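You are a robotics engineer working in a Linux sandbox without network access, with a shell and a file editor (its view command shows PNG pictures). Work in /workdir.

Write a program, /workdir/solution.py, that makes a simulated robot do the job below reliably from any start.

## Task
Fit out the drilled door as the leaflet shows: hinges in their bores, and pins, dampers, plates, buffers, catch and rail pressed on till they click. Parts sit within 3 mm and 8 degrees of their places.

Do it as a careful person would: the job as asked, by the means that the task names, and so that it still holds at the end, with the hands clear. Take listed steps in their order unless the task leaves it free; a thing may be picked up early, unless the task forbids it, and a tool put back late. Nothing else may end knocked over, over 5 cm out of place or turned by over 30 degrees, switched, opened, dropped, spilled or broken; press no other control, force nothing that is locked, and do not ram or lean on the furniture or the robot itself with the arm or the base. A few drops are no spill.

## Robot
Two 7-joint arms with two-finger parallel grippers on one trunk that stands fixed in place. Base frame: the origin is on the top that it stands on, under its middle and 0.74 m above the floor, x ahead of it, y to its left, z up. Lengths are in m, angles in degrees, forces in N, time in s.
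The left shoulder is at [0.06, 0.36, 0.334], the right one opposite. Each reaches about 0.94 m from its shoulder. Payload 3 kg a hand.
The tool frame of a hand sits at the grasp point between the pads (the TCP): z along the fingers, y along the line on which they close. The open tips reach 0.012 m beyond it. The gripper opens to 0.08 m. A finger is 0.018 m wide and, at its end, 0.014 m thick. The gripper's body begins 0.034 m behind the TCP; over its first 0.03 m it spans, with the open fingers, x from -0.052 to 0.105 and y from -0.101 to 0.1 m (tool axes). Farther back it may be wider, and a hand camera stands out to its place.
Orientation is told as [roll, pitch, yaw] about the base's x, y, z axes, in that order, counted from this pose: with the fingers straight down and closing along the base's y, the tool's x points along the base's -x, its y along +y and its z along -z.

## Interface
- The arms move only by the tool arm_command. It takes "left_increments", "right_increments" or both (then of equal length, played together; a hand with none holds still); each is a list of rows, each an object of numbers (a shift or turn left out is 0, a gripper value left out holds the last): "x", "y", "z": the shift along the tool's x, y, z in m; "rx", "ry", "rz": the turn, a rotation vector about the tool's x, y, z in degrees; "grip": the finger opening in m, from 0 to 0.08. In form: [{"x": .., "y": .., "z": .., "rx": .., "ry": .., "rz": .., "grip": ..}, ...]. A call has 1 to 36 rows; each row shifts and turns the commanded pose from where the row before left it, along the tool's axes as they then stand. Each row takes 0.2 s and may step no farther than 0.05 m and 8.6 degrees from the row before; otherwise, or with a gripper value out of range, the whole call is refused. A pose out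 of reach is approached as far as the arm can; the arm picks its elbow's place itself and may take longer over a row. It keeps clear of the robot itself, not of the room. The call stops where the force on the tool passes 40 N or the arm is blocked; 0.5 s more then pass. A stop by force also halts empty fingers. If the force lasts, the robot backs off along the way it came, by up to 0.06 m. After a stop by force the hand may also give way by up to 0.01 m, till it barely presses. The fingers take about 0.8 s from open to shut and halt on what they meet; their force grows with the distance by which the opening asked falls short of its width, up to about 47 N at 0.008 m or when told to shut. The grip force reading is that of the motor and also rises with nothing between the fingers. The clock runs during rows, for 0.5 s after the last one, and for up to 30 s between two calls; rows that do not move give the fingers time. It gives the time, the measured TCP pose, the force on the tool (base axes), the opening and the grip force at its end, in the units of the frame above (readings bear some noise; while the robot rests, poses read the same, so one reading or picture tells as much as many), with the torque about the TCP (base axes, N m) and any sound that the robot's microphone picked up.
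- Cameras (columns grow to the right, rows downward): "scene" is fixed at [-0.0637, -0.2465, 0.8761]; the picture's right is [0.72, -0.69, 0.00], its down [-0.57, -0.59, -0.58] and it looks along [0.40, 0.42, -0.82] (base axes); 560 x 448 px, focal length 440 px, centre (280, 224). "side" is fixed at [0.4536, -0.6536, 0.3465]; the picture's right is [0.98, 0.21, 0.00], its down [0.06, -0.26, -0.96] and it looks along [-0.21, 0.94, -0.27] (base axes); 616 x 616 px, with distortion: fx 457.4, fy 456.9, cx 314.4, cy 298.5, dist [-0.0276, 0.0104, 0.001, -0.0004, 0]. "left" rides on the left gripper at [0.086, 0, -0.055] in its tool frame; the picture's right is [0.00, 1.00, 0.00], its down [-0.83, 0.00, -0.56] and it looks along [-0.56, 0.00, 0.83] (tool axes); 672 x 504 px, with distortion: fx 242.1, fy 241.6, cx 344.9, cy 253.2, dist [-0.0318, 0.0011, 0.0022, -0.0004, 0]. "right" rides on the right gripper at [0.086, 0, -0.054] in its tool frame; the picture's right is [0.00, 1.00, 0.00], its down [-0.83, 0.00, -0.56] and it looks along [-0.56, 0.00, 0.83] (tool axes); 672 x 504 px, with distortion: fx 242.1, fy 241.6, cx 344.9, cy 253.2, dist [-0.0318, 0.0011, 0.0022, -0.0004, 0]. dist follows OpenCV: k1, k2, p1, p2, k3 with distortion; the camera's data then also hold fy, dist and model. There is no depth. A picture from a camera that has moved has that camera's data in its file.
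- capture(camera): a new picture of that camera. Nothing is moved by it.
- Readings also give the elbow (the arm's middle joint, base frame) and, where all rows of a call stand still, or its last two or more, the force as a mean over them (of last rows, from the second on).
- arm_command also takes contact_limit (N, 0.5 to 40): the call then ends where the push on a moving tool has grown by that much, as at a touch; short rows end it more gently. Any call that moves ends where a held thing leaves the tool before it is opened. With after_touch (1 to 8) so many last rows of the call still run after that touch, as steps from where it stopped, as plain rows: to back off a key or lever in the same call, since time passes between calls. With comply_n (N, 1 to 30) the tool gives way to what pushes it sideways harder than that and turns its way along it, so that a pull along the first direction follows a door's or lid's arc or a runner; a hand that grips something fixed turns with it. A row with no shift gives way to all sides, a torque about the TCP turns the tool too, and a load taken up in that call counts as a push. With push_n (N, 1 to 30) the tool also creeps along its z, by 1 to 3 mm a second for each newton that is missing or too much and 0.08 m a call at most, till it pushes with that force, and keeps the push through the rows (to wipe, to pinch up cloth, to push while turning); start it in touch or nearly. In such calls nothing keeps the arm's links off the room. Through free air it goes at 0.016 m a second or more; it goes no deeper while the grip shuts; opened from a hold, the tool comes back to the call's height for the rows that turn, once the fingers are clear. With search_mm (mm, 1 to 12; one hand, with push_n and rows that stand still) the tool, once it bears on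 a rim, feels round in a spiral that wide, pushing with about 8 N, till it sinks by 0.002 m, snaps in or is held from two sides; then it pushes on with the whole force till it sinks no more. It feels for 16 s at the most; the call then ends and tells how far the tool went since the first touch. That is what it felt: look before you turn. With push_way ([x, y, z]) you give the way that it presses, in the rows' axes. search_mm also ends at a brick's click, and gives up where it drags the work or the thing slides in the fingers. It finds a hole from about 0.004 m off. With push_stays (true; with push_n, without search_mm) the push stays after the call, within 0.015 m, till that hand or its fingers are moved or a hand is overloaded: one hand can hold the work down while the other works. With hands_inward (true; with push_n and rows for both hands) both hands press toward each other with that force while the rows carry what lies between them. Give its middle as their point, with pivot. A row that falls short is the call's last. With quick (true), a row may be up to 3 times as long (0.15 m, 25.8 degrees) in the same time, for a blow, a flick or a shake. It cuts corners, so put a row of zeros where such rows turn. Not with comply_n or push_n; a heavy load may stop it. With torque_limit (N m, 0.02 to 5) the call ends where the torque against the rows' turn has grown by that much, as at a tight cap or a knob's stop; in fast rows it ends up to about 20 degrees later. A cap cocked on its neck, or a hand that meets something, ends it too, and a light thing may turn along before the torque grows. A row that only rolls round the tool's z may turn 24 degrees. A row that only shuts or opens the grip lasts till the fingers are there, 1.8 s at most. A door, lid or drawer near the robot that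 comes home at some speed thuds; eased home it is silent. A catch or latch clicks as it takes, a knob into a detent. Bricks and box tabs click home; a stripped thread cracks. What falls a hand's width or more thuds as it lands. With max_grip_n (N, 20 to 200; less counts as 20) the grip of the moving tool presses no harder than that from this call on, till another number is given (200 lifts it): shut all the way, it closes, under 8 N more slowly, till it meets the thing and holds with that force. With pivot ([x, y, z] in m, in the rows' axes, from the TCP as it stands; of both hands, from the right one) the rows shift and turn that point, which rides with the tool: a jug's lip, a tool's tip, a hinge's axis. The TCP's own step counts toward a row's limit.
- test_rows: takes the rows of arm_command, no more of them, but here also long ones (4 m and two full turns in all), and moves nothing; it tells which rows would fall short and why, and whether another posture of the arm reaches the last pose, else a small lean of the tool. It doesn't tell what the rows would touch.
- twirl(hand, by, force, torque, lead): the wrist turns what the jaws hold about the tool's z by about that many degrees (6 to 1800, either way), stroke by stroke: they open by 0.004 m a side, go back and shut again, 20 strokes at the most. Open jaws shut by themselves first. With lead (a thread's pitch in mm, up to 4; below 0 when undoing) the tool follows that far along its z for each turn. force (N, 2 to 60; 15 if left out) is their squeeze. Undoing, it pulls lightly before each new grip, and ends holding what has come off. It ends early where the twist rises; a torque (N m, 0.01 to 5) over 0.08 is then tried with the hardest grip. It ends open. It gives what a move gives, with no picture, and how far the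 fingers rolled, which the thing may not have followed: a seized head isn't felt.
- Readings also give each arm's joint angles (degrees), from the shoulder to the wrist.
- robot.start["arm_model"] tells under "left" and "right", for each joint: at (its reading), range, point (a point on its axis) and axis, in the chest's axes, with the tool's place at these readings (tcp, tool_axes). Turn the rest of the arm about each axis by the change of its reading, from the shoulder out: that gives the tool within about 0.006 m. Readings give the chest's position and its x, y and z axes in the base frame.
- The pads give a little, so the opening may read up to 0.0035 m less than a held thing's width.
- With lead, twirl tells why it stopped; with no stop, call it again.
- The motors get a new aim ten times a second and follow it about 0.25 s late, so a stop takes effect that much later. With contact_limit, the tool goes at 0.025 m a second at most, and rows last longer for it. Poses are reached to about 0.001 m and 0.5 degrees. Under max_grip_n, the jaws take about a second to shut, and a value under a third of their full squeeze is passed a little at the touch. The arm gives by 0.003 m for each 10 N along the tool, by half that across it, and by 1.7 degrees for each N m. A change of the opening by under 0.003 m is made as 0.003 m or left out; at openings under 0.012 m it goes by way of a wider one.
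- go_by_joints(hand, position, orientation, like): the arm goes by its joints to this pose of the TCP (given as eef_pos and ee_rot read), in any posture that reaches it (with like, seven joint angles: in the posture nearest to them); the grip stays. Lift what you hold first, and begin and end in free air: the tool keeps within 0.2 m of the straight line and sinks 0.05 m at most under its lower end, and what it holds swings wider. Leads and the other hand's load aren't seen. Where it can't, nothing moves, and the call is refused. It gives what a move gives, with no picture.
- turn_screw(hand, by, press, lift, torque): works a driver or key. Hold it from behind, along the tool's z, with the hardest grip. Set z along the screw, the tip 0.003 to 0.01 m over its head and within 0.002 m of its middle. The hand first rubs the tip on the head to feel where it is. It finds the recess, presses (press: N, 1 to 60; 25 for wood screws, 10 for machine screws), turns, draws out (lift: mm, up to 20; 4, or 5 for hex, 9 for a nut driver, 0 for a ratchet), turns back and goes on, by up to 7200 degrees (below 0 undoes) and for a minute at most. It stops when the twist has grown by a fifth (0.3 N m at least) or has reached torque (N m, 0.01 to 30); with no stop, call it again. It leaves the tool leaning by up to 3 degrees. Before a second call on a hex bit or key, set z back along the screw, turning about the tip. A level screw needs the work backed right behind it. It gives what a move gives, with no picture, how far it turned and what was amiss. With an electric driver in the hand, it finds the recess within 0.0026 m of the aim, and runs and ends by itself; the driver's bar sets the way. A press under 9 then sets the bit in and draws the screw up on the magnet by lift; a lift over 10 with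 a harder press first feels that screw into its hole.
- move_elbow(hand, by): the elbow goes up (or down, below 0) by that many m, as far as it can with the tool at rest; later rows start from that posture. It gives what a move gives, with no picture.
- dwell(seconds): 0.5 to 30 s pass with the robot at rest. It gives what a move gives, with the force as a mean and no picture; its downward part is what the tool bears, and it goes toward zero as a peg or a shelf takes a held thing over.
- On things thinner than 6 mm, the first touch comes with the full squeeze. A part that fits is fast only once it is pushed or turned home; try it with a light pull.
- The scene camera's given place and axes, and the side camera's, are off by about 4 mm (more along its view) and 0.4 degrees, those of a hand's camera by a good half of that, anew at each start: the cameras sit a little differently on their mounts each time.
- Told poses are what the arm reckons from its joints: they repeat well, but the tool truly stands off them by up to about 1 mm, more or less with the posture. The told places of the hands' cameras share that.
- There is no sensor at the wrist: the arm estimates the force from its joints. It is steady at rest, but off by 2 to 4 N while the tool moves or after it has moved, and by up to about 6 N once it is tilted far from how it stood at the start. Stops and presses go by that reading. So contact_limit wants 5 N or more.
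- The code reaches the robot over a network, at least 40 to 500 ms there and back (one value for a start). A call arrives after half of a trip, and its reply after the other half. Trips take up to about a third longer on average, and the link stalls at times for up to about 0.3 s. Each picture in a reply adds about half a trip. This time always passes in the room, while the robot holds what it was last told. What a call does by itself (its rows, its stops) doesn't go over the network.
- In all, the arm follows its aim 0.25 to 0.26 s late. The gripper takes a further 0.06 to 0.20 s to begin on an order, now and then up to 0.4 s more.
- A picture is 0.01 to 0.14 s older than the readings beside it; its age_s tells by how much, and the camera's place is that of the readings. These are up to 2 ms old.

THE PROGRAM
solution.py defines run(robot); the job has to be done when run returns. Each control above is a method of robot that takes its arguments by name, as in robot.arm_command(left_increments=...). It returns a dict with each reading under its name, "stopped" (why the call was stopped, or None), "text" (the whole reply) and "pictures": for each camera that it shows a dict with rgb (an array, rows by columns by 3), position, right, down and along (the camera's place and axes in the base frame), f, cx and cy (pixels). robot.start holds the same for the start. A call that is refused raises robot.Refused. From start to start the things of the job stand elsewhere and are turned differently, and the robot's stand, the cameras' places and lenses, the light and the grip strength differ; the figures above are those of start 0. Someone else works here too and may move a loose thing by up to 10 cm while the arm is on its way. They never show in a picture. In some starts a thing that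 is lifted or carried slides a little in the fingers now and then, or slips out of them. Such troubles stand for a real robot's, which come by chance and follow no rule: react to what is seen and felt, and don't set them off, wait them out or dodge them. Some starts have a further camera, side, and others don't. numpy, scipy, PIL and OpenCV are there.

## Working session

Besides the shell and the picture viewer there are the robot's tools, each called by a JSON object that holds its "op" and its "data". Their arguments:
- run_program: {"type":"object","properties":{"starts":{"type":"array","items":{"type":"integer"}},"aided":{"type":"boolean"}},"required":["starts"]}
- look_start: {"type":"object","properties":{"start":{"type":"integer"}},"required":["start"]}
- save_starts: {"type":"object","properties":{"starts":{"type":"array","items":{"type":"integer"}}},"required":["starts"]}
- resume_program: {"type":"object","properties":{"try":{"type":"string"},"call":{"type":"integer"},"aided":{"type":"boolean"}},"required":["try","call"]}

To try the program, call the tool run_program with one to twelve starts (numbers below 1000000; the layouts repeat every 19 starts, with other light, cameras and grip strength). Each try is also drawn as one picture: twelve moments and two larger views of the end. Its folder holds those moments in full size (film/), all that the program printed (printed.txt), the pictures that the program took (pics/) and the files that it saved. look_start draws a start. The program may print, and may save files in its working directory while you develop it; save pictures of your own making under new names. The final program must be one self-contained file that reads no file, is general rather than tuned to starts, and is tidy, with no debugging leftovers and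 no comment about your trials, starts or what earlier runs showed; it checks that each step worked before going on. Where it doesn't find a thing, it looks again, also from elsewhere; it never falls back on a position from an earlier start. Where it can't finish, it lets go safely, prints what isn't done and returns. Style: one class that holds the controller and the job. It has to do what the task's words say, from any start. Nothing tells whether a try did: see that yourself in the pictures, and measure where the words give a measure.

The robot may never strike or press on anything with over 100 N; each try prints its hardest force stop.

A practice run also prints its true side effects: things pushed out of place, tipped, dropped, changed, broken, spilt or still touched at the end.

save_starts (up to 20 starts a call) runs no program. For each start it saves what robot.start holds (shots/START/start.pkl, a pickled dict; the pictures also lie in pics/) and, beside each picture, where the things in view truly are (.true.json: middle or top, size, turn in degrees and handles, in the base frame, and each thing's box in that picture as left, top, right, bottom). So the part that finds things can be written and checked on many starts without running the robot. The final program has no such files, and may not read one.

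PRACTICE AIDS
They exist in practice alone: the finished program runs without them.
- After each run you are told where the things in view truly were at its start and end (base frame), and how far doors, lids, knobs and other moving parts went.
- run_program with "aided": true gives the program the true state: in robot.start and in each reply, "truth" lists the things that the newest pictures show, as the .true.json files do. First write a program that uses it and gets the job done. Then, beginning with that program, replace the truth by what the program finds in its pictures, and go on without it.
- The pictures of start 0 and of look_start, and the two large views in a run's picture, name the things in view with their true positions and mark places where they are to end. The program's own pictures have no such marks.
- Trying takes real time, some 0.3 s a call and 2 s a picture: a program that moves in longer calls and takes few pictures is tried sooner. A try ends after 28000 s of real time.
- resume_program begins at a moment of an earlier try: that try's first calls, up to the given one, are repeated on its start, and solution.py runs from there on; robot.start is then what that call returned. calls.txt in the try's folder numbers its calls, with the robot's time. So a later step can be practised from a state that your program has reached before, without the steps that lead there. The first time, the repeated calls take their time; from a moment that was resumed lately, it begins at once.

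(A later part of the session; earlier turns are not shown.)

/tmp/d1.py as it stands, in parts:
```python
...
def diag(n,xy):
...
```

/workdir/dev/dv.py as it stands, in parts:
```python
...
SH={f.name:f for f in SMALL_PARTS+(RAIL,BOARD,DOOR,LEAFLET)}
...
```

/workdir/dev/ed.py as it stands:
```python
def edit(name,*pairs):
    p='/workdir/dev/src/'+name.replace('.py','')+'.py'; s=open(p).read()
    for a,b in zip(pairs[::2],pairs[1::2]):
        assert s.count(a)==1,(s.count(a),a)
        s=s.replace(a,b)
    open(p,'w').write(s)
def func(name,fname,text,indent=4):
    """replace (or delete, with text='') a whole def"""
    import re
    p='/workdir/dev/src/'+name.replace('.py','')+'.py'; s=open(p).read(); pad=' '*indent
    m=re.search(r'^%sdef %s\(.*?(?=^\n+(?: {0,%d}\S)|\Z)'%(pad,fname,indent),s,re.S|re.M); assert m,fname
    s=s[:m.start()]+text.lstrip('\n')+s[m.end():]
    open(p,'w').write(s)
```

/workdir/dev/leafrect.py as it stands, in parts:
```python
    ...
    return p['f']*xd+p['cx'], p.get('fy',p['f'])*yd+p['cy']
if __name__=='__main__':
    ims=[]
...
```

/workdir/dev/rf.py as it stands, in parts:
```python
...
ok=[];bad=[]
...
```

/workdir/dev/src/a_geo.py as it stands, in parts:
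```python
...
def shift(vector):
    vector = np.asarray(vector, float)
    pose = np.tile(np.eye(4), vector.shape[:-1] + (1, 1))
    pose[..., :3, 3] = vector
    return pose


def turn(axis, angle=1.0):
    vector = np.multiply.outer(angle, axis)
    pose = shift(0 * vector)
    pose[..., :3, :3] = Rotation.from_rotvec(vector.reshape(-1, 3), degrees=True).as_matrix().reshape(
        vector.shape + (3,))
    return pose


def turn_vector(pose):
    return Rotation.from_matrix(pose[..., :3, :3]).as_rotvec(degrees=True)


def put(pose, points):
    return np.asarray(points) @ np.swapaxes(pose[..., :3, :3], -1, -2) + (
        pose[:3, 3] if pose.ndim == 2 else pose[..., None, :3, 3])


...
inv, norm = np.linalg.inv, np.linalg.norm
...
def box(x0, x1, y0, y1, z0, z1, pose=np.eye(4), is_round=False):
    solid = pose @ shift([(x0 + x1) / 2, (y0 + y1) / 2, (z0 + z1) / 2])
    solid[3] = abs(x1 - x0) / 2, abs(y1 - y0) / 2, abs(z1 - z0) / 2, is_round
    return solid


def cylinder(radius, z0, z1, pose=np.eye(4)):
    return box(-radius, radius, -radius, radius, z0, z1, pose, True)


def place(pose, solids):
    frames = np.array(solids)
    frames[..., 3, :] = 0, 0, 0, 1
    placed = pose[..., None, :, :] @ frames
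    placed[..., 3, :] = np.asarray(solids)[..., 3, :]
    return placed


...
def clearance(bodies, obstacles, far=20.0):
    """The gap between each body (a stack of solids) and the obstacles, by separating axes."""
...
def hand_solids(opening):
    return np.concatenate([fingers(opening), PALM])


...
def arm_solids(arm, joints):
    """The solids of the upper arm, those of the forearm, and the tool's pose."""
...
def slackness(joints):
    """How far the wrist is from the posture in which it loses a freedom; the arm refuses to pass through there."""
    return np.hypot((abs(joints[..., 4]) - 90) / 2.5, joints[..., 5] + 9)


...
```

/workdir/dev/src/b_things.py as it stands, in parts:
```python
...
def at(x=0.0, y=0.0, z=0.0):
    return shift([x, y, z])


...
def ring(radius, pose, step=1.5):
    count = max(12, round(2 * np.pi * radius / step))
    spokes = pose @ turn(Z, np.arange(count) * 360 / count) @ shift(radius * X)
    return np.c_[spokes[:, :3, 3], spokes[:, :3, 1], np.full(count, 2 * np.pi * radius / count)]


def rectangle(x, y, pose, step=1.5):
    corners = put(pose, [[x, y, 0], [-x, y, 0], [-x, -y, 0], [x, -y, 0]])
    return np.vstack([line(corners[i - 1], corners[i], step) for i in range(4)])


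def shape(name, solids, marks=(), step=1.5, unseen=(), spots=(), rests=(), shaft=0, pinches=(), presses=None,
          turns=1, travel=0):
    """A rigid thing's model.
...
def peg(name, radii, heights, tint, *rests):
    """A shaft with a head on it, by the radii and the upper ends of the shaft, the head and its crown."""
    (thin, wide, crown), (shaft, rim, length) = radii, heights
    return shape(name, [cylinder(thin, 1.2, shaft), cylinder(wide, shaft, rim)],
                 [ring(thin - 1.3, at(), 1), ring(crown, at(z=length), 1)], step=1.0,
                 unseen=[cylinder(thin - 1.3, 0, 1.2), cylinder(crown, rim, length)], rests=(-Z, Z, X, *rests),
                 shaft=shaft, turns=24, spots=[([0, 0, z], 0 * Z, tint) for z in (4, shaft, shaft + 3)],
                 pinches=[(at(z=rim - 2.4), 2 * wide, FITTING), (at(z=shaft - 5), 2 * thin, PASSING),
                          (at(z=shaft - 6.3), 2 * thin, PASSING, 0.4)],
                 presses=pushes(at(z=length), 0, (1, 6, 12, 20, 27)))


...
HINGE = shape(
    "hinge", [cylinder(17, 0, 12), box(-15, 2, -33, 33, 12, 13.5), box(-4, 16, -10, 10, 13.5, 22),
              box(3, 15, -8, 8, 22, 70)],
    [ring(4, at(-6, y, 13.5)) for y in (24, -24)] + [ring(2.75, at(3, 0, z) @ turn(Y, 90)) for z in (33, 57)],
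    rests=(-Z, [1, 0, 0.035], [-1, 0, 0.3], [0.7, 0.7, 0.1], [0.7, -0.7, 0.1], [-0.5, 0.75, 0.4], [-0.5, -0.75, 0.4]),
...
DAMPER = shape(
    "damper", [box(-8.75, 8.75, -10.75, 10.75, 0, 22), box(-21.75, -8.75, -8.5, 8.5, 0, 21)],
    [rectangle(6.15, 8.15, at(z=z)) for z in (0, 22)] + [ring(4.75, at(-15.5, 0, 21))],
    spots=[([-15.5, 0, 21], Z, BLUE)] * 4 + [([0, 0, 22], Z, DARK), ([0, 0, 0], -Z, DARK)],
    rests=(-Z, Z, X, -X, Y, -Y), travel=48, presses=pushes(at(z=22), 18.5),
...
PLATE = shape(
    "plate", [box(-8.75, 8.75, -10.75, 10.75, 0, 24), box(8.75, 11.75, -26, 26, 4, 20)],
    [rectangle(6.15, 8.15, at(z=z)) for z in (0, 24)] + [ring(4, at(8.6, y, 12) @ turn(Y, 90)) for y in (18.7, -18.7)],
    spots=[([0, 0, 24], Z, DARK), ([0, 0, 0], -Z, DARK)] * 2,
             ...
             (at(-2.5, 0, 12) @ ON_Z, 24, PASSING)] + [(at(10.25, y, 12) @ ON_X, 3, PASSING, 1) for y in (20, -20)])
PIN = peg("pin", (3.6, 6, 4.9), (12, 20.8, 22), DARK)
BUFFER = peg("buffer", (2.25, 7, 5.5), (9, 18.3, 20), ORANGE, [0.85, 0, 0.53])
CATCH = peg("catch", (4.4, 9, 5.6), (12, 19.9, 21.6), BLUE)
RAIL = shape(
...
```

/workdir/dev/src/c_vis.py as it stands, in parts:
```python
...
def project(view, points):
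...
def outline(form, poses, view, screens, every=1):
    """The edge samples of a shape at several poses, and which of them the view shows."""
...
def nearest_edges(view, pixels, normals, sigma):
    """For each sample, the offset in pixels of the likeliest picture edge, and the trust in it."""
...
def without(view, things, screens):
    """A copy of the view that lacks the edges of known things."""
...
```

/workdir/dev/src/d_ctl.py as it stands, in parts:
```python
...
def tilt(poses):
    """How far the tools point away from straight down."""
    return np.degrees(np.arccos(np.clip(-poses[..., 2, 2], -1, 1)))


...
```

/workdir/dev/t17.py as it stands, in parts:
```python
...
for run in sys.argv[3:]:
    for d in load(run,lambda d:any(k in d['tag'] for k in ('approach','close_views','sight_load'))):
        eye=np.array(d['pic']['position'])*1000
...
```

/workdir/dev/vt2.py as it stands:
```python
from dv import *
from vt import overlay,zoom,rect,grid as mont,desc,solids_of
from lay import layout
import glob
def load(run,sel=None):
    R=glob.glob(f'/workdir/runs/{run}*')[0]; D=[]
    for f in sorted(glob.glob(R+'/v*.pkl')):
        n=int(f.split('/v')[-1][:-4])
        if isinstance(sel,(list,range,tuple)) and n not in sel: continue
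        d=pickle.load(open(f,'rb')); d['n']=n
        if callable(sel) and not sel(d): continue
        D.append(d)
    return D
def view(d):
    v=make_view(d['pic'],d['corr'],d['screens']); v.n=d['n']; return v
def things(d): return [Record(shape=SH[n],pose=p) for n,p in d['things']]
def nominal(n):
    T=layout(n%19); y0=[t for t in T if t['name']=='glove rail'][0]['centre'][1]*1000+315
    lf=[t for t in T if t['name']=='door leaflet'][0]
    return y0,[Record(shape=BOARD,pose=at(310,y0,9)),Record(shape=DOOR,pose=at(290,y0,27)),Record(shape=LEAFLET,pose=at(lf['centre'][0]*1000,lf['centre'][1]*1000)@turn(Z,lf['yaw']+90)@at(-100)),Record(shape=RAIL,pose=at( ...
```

View /workdir/pics/a.png

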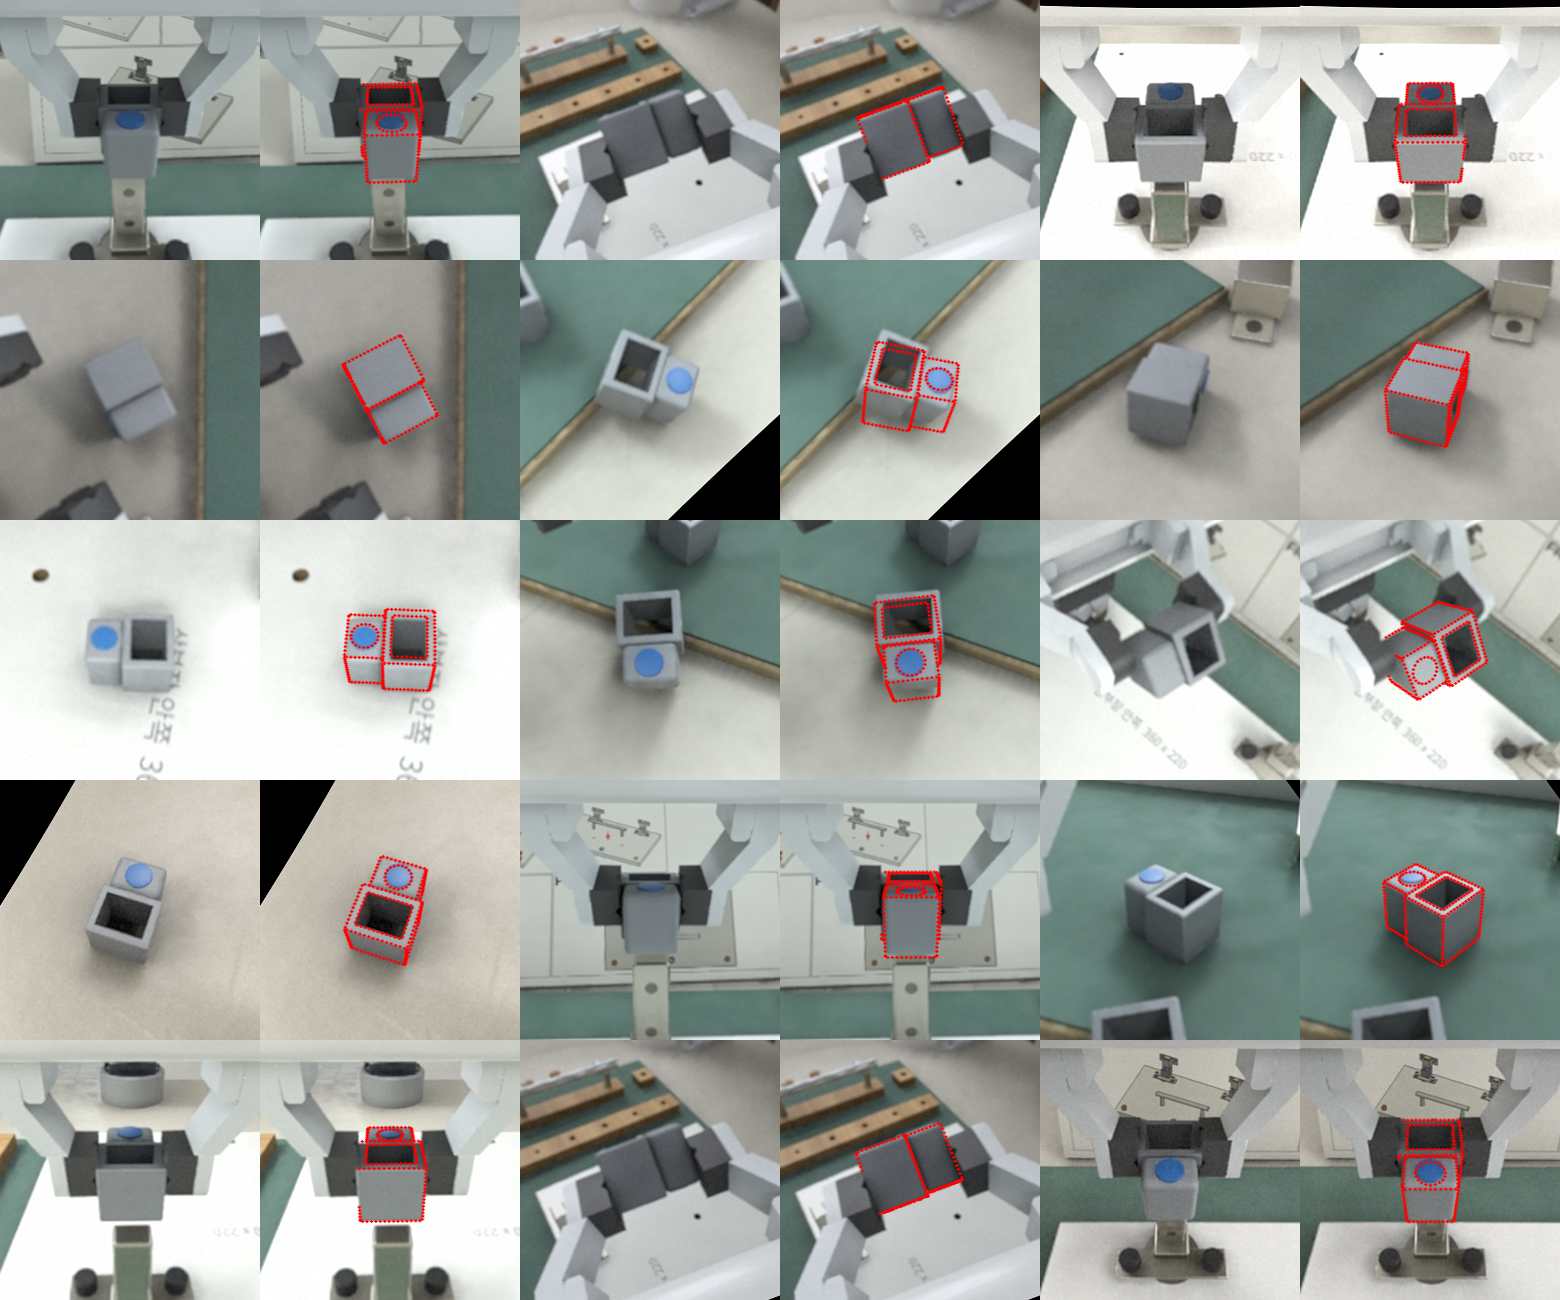

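```bash
cd /workdir/dev; cat > dm2.py <<'E'
from vt2 import *
import b_things as B
RUNS=[r.split('/')[-1] for r in sorted(glob.glob('/workdir/runs/01[78]_*'))]
def damper(p):
    return shape("damper",[box(-p[0],p[0],-p[1],p[1],0,22),box(-p[2],-p[0],-p[3],p[3],p[4],p[5])],
       [rectangle(p[6],p[7],at(z=z)) for z in (0,22)]+[ring(p[8],at(-p[9],0,p[10]))])
def plate(p):
    return shape("plate",[box(-p[0],p[0],-p[1],p[1],0,24),box(p[0],p[2],-p[3],p[3],12-p[4],12+p[4])],
       [rectangle(p[5],p[6],at(z=z)) for z in (0,24)]+[ring(p[7],at(p[8],y,12)@turn(Y,90)) for y in (p[9],-p[9])])
def hinge(p):
    return shape("hinge",[cylinder(p[0],0,12),box(p[1],p[2],-p[3],p[3],12,p[4]),box(p[5],p[6],-p[7],p[7],p[4],p[8]),box(9-p[9],9+p[9],-p[10],p[10],p[8],p[11])],
       [ring(p[12],at(-6,y,p[4])) for y in (24,-24)]+[ring(p[13],at(9-p[9],0,z)@turn(Y,90)) for z in (p[14],p[15])])
def pegm(p):
    thin,wide,crown,shaft,rim,length,tip,ch=p
    return shape('p',[cylinder(thin,ch,shaft),cylinder(wide,shaft,rim)],[ring(tip,at(),1),ring(crown,at(z=length),1)],step=1.0,unseen=[cylinder(tip,0,ch),cylinder(crown,rim,length)])
M={'damper':(damper,[8.75,10.75,21.75,8.5,0,21,6.15,8.15,4.75,15.5,21]),'plate':(plate,[8.75,10.75,11.75,26,8,6.15,8.15,4,8.6,18.7]),
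   'hinge':(hinge,[17,-15,2,33,13.5,-4,16,10,22,6,8,70,4,2.75,33,57]),
   'pin':(pegm,[3.6,6,4.9,12,20.8,22,2.3,1.2]),'buffer':(pegm,[2.25,7,5.5,9,18.3,20,.95,1.2]),'catch':(pegm,[4.4,9,5.6,12,19.9,21.6,3.1,1.2])}
def light(d,name,p):
    v=view(d); th=[t for t in things(d) if not(t.shape.name==name and norm(t.pose-p)<1e-6)]
    scr=np.concatenate([place(t.pose,t.shape.solids) for t in th]); w=without(v,th,scr); w.rgb=np.zeros(w.rgb.shape[:2]+(0,)); w.tensor=w.tensor.astype(np.float32); w.tints=None
    return w,scr
def sets(name):
    S=[]
    for run in RUNS:
        D=load(run,lambda d:any(k in d['tag'] for k in('examine','approach','sight_load'))); 
        for i,d in enumerate(D):
            if d['tag'].endswith('hold_over/sight_load') and d['load'][0]==name and 'sight_load' not in D[i-1]['tag'] and D[i-1]['n']==d['n']-1:
                w,scr=light(d,name,d['load'][1]); S.append(Record(kind='held',pose=d['load'][1],views=[w],scr=scr,slack=np.array([.5]*3+[.7]*3),id=(run,d['n']),T=d['T'],truth=d['truth']))
            if d['tag'].endswith('fetch/take/approach') and all('examine' in e['tag'] for e in D[i-3:i]):
                n,p=min(d['things'][3:],key=lambda t:norm(put(t[1],SH[t[0]].middle)-put(d['T'],[0,0,40])))
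                if n==name:
                    W=[]
                    for e in D[i-3:i+1]:
                        q=min([t[1] for t in e['things']],key=lambda t:norm(t-p)); W.append(light(e,name,q))
                    S.append(Record(kind='lying',pose=p,views=[w for w,_ in W],scr=W[-1][1],slack=np.array([2,2,.7,1,1,3]),id=(run,d['n'])))
    return S
if __name__=='__main__':
  for name in sys.argv[1:]:
    make,p0=M[name]; p0=np.array(p0,float); p=p0.copy(); S=sets(name); k=len(p)
    for s in S: s.cur=s.pose
    print(name,len(S),sum(s.kind=='held' for s in S))
    for it,sigma in enumerate((2,2,1.5,1.5,1.2,1,1,1,.8,.8)):
        f=make(p); F=[make(p+1e-4*e) for e in np.eye(k)]; H=np.eye(k)/.5**2; g=(p0-p)/.5**2; keep=[]; tot=np.zeros(2)
        for s in S:
            piv=put(s.cur,f.middle); d=np.r_[piv-put(s.pose,f.middle),turn_vector(s.cur@inv(s.pose))]
            A=np.zeros((6+k,6+k)); b=np.zeros(6+k)
            for v in s.views:
                P,px,N,L=(x[0] for x in outline(f,s.cur[None],v,s.scr)); m=L>0
                if not m.any(): continue
                off,tr=nearest_edges(v,px[m],N[m],sigma); tot+=[tr@L[m],L.sum()]
                sl=10*((project(v,P[m]+np.eye(3)[:,None]/10)-px[m])*N[m]).sum(2).T
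                Jd=np.array([((outline(e,s.cur[None],v,s.scr[:0])[1][0]-px)*N).sum(1)[m]/1e-4 if len(e.edges)==len(f.edges) else 0*off for e in F]).T
                R=np.c_[sl,np.radians(np.cross(P[m]-piv,sl)),Jd]; A+=R.T@(R*tr[:,None])/4; b+=R.T@(tr*off)/4
            A[:6,:6]+=np.diag(1/s.slack**2); b[:6]-=d/s.slack**2; Ai=inv(A[:6,:6])
            H+=A[6:,6:]-A[6:,:6]@Ai@A[:6,6:]; g+=b[6:]-A[6:,:6]@Ai@b[:6]; keep.append((Ai,A[:6,6:],b[:6],piv))
        dp=np.linalg.solve(H,g); p+=dp
        for s,(Ai,C,b,piv) in zip(S,keep):
            c=Ai@(b-C@dp); s.cur=shift(piv+c[:3])@turn(c[3:])@shift(-piv)@s.cur
        if it in(0,5,9): print(it,'%.3f'%(tot[0]/tot[1]),np.round(p,2).tolist(),flush=True)
    print('from',p0.tolist())
E
(python3 dm2.py damper plate hinge > /tmp/a.txt 2>&1 & python3 dm2.py pin buffer catch > /tmp/b.txt 2>&1; wait); cat /tmp/a.txt /tmp/b.txt
```

```text
damper 26 12
0 0.636 [8.72, 10.77, 21.65, 8.53, 0.29, 21.14, 6.07, 8.06, 4.66, 15.65, 21.66]
5 0.579 [8.73, 10.82, 21.64, 8.62, 0.52, 21.22, 6.03, 7.97, 4.66, 15.62, 22.08]
9 0.540 [8.72, 10.83, 21.66, 8.66, 0.51, 21.22, 6.03, 7.98, 4.66, 15.62, 22.11]
from [8.75, 10.75, 21.75, 8.5, 0.0, 21.0, 6.15, 8.15, 4.75, 15.5, 21.0]
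plate 25 12
0 0.659 [8.86, 10.83, 11.39, 25.81, 8.29, 6.04, 8.07, 3.76, 8.64, 18.49]
5 0.576 [8.94, 10.89, 11.4, 25.73, 8.35, 5.94, 8.02, 3.74, 8.72, 18.44]
9 0.530 [8.94, 10.9, 11.45, 25.71, 8.34, 5.92, 8.01, 3.72, 8.66, 18.44]
from [8.75, 10.75, 11.75, 26.0, 8.0, 6.15, 8.15, 4.0, 8.6, 18.7]
hinge 26 12
0 0.617 [16.97, -14.95, 2.64, 32.93, 13.4, -3.85, 16.18, 10.05, 21.49, 5.71, 7.74, 69.32, 3.96, 2.62, 32.94, 57.04]
5 0.544 [16.84, -14.81, 3.03, 32.91, 13.48, -3.8, 16.42, 10.29, 21.12, 5.47, 7.57, 68.87, 3.97, 2.6, 32.91, 57.08]
9 0.493 [16.86, -14.83, 3.04, 32.92, 13.49, -3.82, 16.44, 10.33, 21.14, 5.5, 7.55, 68.9, 3.97, 2.61, 32.91, 57.16]
from [17.0, -15.0, 2.0, 33.0, 13.5, -4.0, 16.0, 10.0, 22.0, 6.0, 8.0, 70.0, 4.0, 2.75, 33.0, 57.0]
pin 68 24
0 0.570 [3.47, 5.87, 5.09, 12.36, 21.12, 21.76, 1.98, 1.03]
5 0.511 [3.47, 5.85, 5.34, 12.43, 21.18, 21.57, 1.95, 1.18]
9 0.476 [3.52, 5.86, 5.24, 12.4, 21.08, 21.59, 1.98, 1.46]
from [3.6, 6.0, 4.9, 12.0, 20.8, 22.0, 2.3, 1.2]
buffer 31 12
0 0.583 [2.03, 6.86, 5.47, 9.06, 18.61, 19.49, 0.64, 0.85]
5 0.530 [2.04, 6.84, 5.54, 9.1, 18.79, 19.41, 0.47, 0.9]
9 0.491 [2.08, 6.9, 5.5, 9.1, 18.53, 19.42, 0.61, 1.0]
from [2.25, 7.0, 5.5, 9.0, 18.3, 20.0, 0.95, 1.2]
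catch 14 6
0 0.746 [4.13, 8.83, 5.59, 12.01, 19.92, 21.53, 3.06, 1.16]
5 0.700 [4.15, 8.83, 5.54, 12.03, 19.97, 21.39, 3.13, 1.27]
9 0.664 [4.14, 8.83, 5.53, 12.03, 19.96, 21.36, 3.12, 1.26]
from [4.4, 9.0, 5.6, 12.0, 19.9, 21.6, 3.1, 1.2]
```

```bash
cd /workdir/dev; python3 - <<'E'
from ed import *
edit('b_things',
'box(-15, 2, -33, 33, 12, 13.5), box(-4, 16, -10, 10, 13.5, 22),\n              box(3, 15, -8, 8, 22, 70)]','box(-15, 3, -33, 33, 12, 13.5), box(-3.8, 16.3, -10.2, 10.2, 13.5, 21.3),\n              box(3.3, 14.7, -7.7, 7.7, 21.3, 69.3)]',
'ring(2.75, at(3, 0, z)','ring(2.6, at(3.3, 0, z)',
'box(-21.75, -8.75, -8.5, 8.5, 0, 21)],\n    [rectangle(6.15, 8.15, at(z=z)) for z in (0, 22)] + [ring(4.75, at(-15.5, 0, 21))]','box(-21.65, -8.75, -8.6, 8.6, 0.5, 21.2)],\n    [rectangle(6, 8, at(z=z)) for z in (0, 22)] + [ring(4.65, at(-15.6, 0, 22.1))]',
'([-15.5, 0, 21], Z, BLUE)','([-15.6, 0, 22], Z, BLUE)',
'[box(-8.75, 8.75, -10.75, 10.75, 0, 24), box(8.75, 11.75, -26, 26, 4, 20)],\n    [rectangle(6.15, 8.15, at(z=z)) for z in (0, 24)] + [ring(4, at(8.6, y, 12) @ turn(Y, 90)) for y in (18.7, -18.7)]',
'[box(-8.85, 8.85, -10.85, 10.85, 0, 24), box(8.85, 11.5, -25.8, 25.8, 3.7, 20.3)],\n    [rectangle(6, 8, at(z=z)) for z in (0, 24)] + [ring(3.75, at(8.7, y, 12) @ turn(Y, 90)) for y in (18.5, -18.5)]',
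'(3.6, 6, 4.9), (12, 20.8, 22)','(3.5, 5.9, 5.2), (12.3, 21.1, 21.7)',
'(2.25, 7, 5.5), (9, 18.3, 20)','(2.1, 6.9, 5.5), (9.1, 18.5, 19.6)',
'(4.4, 9, 5.6), (12, 19.9, 21.6)','(4.2, 8.85, 5.55), (12, 19.9, 21.4)',
'ring(thin - 1.3, at(), 1)','ring(thin - 1.4, at(), 1)','cylinder(thin - 1.3, 0, 1.2)','cylinder(thin - 1.4, 0, 1.2)')
E
cat > he.py <<'E'
"""own-camera estimator variants against the truth"""
from dm2 import *
V={'prior':None,'old':(.5,.2,.5,.5,2,.5),'a':(.3,.2,.3,.3,.7,.3),'b':(.2,.2,.2,.2,.3,.2),'c':(.12,.12,.12,.12,.2,.12)}
for name in sys.argv[1:]:
    f=SH[name]; E={k:[] for k in V}
    for s in sets(name):
        if s.kind!='held': continue
        T=[t for t in s.truth or () if NAMES.get(t['name']) is f]
        if not T: continue
        t=min(T,key=lambda t:norm(np.array(t['centre'])*1000-put(s.pose,f.middle)))
        for k,sl in V.items():
            p=s.pose if sl is None else fit(f,s.pose,s.views,s.scr,sl,pinch=s.T)[0]
            e=(put(p,f.middle)-np.array(t['centre'])*1000)@s.T[:3,:3]
            E[k].append([*e,180-tilt(p)-t['tilt']])
    for k in V:
        e=np.array(E[k]); print(name,len(e),'%-5s'%k,'mean',e.mean(0),'rms',np.sqrt((e**2).mean(0)).round(2).tolist(),'max',abs(e).max(0))
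E
(python3 he.py damper plate hinge > /tmp/a.txt 2>&1 & python3 he.py pin buffer catch > /tmp/b.txt 2>&1; wait); cat /tmp/a.txt /tmp/b.txt
```

```text
damper 12 prior mean [-0.1 -0.1 -1.1 -0.7] rms [0.82, 0.46, 1.77, 1.21] max [1.8 0.9 5.5 2.9]
damper 12 old   mean [ 0.1  0.1 -1.   0.5] rms [0.99, 0.72, 1.56, 0.96] max [2.  1.2 4.7 2.7]
damper 12 a     mean [ 0.1  0.1 -1.  -0. ] rms [0.74, 0.73, 1.58, 0.64] max [1.5 1.2 4.8 1.2]
damper 12 b     mean [-0.   0.1 -1.  -0.5] rms [0.65, 0.74, 1.75, 1.08] max [1.2 1.2 5.5 2.4]
damper 12 c     mean [-0.1 -0.  -1.1 -0.7] rms [0.8, 0.57, 1.8, 1.21] max [1.9 0.9 5.5 2.9]
plate 12 prior mean [-0.3  0.  -0.1 -1.5] rms [1.33, 0.38, 0.52, 2.67] max [2.4 0.9 1.1 7.8]
plate 12 old   mean [-0.4  0.  -0.2 -0.7] rms [1.18, 0.61, 0.45, 2.43] max [2.1 1.2 0.9 6.6]
plate 12 a     mean [-0.4  0.  -0.2 -1.2] rms [1.18, 0.59, 0.51, 2.44] max [2.1 1.2 1.  7.1]
plate 12 b     mean [-0.4  0.  -0.2 -1.5] rms [1.23, 0.59, 0.54, 2.65] max [2.3 1.2 1.1 7.8]
plate 12 c     mean [-0.4 -0.  -0.2 -1.5] rms [1.32, 0.46, 0.52, 2.67] max [2.4 1.  1.1 7.8]
hinge 12 prior mean [-0.2  0.   0.1 -0.4] rms [0.75, 0.47, 0.96, 0.64] max [1.8 0.9 1.5 1. ]
hinge 12 old   mean [-0.5  0.1  0.3  0.2] rms [0.94, 0.78, 0.75, 0.69] max [1.9 1.6 1.3 1.3]
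hinge 12 a     mean [-0.3  0.   0.2  0. ] rms [0.78, 0.79, 0.8, 0.55] max [1.7 1.6 1.3 1.1]
hinge 12 b     mean [-0.3  0.   0.1 -0.1] rms [0.74, 0.8, 0.84, 0.45] max [1.7 1.6 1.3 0.7]
hinge 12 c     mean [-0.3  0.   0.1 -0.2] rms [0.73, 0.65, 0.89, 0.52] max [1.7 1.3 1.3 0.8]
pin 24 prior mean [-0.2 -0.   0.  -1.2] rms [1.05, 0.39, 1.27, 1.62] max [2.2 0.7 2.7 3.8]
pin 24 old   mean [-0.8  0.1  0.   0.5] rms [1.23, 0.51, 0.86, 1.64] max [2.5 1.  2.  3.8]
pin 24 a     mean [-0.4  0.  -0.1 -0.9] rms [1.02, 0.48, 0.94, 1.39] max [2.3 1.  1.9 3.5]
pin 24 b     mean [-0.2 -0.  -0.  -1.2] rms [1.02, 0.45, 1.1, 1.6] max [2.2 1.  2.3 3.8]
pin 24 c     mean [-0.2 -0.   0.  -1.2] rms [1.04, 0.35, 1.25, 1.61] max [2.2 0.8 2.7 3.8]
buffer 12 prior mean [ 0.2 -0.1  0.6 -2.8] rms [1.07, 0.54, 1.24, 4.12] max [2.1 1.3 2.3 9.8]
buffer 12 old   mean [-0.2 -0.1  0.5 -1.1] rms [1.13, 0.72, 0.83, 2.1] max [2.1 1.2 1.5 5.4]
buffer 12 a     mean [ 0.  -0.1  0.5 -2.6] rms [1.13, 0.79, 1.01, 3.94] max [2.1 1.6 1.9 9.5]
buffer 12 b     mean [ 0.1 -0.1  0.6 -2.7] rms [1.09, 0.74, 1.13, 4.07] max [2.1 1.4 2.4 9.7]
buffer 12 c     mean [ 0.2 -0.1  0.6 -2.8] rms [1.04, 0.62, 1.21, 4.1] max [2.1 1.3 2.4 9.8]
catch 6 prior mean [-0.4 -0.  -0.2  0. ] rms [0.67, 0.25, 0.45, 0.42] max [1.1 0.5 0.8 0.9]
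catch 6 old   mean [-0.2 -0.1 -0.3  0.3] rms [0.56, 0.45, 0.59, 0.8] max [0.8 0.7 1.3 1.7]
catch 6 a     mean [-0.3 -0.1 -0.3  0.2] rms [0.59, 0.44, 0.55, 0.58] max [0.8 0.6 1.2 1. ]
catch 6 b     mean [-0.3 -0.1 -0.2  0. ] rms [0.6, 0.43, 0.51, 0.48] max [0.9 0.6 1.1 1. ]
catch 6 c     mean [-0.3 -0.  -0.2  0. ] rms [0.62, 0.31, 0.46, 0.45] max [0.9 0.6 1.  1. ]
```

```bash
cd /workdir/dev; cat > rf7.py <<'E'
from rf import *
def f3(h,q):
    a=A[h]; q=np.array(q,float); up,lo,tool=arm_solids(a,q); H=place(tool,hand_solids(20)); foot=shift(a.shoulder*[1,1,0]); B=[cylinder(66,0,280,foot),cylinder(98,0,150,foot)]
    return np.array([clearance(lo[1:],up[:1],200.),clearance(lo[1:],up[1:2],200.),clearance(lo[1:],B,200.),clearance(H,up[:1],200.),clearance(H,B,200.),clearance(H,lo[:1],200.),clearance(up[1:],TRUNK,200.),clearance(lo,TRUNK,200.),clearance(H,TRUNK,200.),clearance(up[2:],B,200.),slackness(q)])
print('wrist-sh wrist-up wrist-base hand-sh hand-base hand-fore upper-trunk lower-trunk hand-trunk elbow-base slack')
for h,p,q,r in bad:
    if r>'018': print(r,h,np.min([f3(h,x) for x in np.linspace(p,q,8)],0).astype(int),p.astype(int),q.round().astype(int))
F=np.array([f3(h,q) for h,_,q in ok[-2500:]]); 
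for pc in (0,.3,1,3): print(pc,np.percentile(F,pc,0).astype(int))
Q=np.array([q for h,_,q in ok]); Bq=np.array([q for h,p,q,r in bad])
e=[0,150,155,160,162,164,166,168,170,175]; print(e,[f'{a}/{b}' for a,b in zip(np.histogram(Bq[:,3],e)[0],np.histogram(Q[:,3],e)[0])])
m=Q[:,3]>162; mb=Bq[:,3]>162
e=[0,20,40,50,60,70,80,100,120,170]; print(e,[f'{a}/{b}' for a,b in zip(np.histogram(abs(Bq[mb,4]),e)[0],np.histogram(abs(Q[m,4]),e)[0])])
print(e,[f'{a}/{b}' for a,b in zip(np.histogram(abs(Bq[:,2]),e)[0],np.histogram(abs(Q[:,2]),e)[0])])
E
python3 rf7.py
```

```text
wrist-sh wrist-up wrist-base hand-sh hand-base hand-fore upper-trunk lower-trunk hand-trunk elbow-base slack
018_start14 L [123 131 147 165 118 -37 200 163 200 200  27] [ -1 -19   4 166  -4  40 -85] [   1   17   50  140  -21   -5 -169]
018_start14 L [ -8  30  26  48 113  -4 200 200 200 200  63] [  1 -40 -27 168 -39  51 -28] [ 31 -55 -65 170 -71  56 -37]
018_start14 L [  6  67  67  82 105 -25 -28 120 200 200  29] [  88   22  -86  149  106   20 -108] [119  63 -92 163  72  72  -1]
018_start14 L [-26  27  49  72 175 -27 200 200 200 200  23] [  63  -29  -67  159 -115   12  -92] [  74  -73  -69  171  -68   58 -127]
018_start15 L [ 74 145 144   9  32  -2 200 200 200 200 106] [ 49   2 -81 160 -24  94  36] [ 48  46 -82 155  10 101  65]
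018_start15 L [ 70 142 144  -8  17   1 200 200 200 200 103] [ 49   2 -81 160 -24  94  36] [ 50  40 -97 161  22  91  77]
018_start15 L [ 45  50 152 -11  62  -1 -36  99 200 200  96] [-34 -71   8 168  14  83  69] [-68 -91  48 170  48  98  89]
018_start15 L [ 50  83 102  84  26 -74 180 200 200 200  17] [-25   6  11 156 149 -28 -32] [-38 -24  29 161 121  12 -47]
018_start15 L [100  95  96  84  26 -74 200 200 200 200   6] [-25   6  11 156 149 -28 -32] [  1  -1   0 158  97  -2 -67]
018_start15 L [ 89  82  92  37  32 -71 200 200 200 200   8] [-28 -15   0 163 155 -26 -60] [ -8 -11  -3 160 107  -3 -94]
018_start15 R [ 11  72  64  -5  28 -77 127 139 200 200  16] [-70  14 104 157 152 -30 -31] [-45 -20  92 162 112  13 -16]
018_start17 L [ 51 130 122 136 150   4  56 194 200 200  71] [ 73   1 -62 152  68  74 -10] [ 126   40 -108  152   64   61   65]
018_start17 L [ 50 110 110 116 118   7 155 200 200 200  74] [ 73   1 -62 152  68  74 -10] [108  23 -89 156  59  64  40]
018_start17 L [ 51 130 129 140 150   2  96 200 200 200  83] [ 73   1 -62 152  68  74 -10] [ 106   52 -115  146   60   82   59]
018_start17 R [  7  72  70  91 114  -6 200 200 200 200  58] [-95  28 103 149 -37  60 -18] [-95  34  94 163 -65  49  -7]
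018_start17 R [-21  37  62 104 171 -25 200 200 200 200  28] [  39  -38  -40  165 -113   18 -103] [  68  -84  -67  169  -76   65 -121]
018_start2/ R [-12  56  52  67  90  -3 200 200 200 200  62] [ 75  -8 -40 138 -39  54 -45] [ 95 -47 -86 166 -64  53 -55]
018_start2/ R [ -5  42  90  58 119   6 -56  58 200 198  74] [105  35 -77 152  11  63 -27] [ 131   87 -113  168   66   65  -13]
018_start2/ R [-11  48  50  63  73  13 200 194 151 200  82] [107 -14 -81 159 -31  70  -5] [108 -63 -85 166 -73  78  17]
018_start2/ L [-24  25  63  29  75   2 200 200 200 187  90] [-12 -58 -34 155 -35  79 -23] [ 26 -88 -73 170 -73  91 -43]
018_start2/ L [-24  42  37  55  94 -27 200 200 200 200  25] [  44  -27  -65  162 -115   14  -62] [ 27 -55 -77 168 -69  58 -49]
018_start2/ R [ 61 124 144 115 163  -5 104 200 200 200  62] [104  39 -93 156  41  50 -13] [ 98  -8 -50 133  -7  52 -91]
018_start2/ L [ 38  54  61   3  50 -42 200 200 131 200  20] [ 67 -31 -34 165 109  19   3] [106 -46 -75 165 146  -9 -37]
018_start2/ L [ 41  52  60 -19  21 -77 200 200 157 200  17] [ 67 -31 -34 165 109  19   3] [ 99 -57 -55 167 157 -30 -37]
0 [-24  26  41 -10  14 -81 -21  10  26 190   3]
0.3 [ -5  42  60  14  24 -77  32  19  35 200   8]
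1 [  9  63  72  34  36 -74  69  43  56 200  15]
3 [ 37  84  94  69  87 -54 127  82  95 200  24]
[0, 150, 155, 160, 162, 164, 166, 168, 170, 175] ['24/2981', '11/528', '11/480', '5/162', '4/129', '8/140', '7/62', '7/48', '3/16']
[0, 20, 40, 50, 60, 70, 80, 100, 120, 170] ['0/72', '0/90', '3/27', '2/38', '11/29', '5/14', '0/16', '2/14', '6/21']
[0, 20, 40, 50, 60, 70, 80, 100, 120, 170] ['15/2073', '13/1137', '7/387', '8/279', '9/212', '6/151', '15/230', '7/70', '0/7']
```

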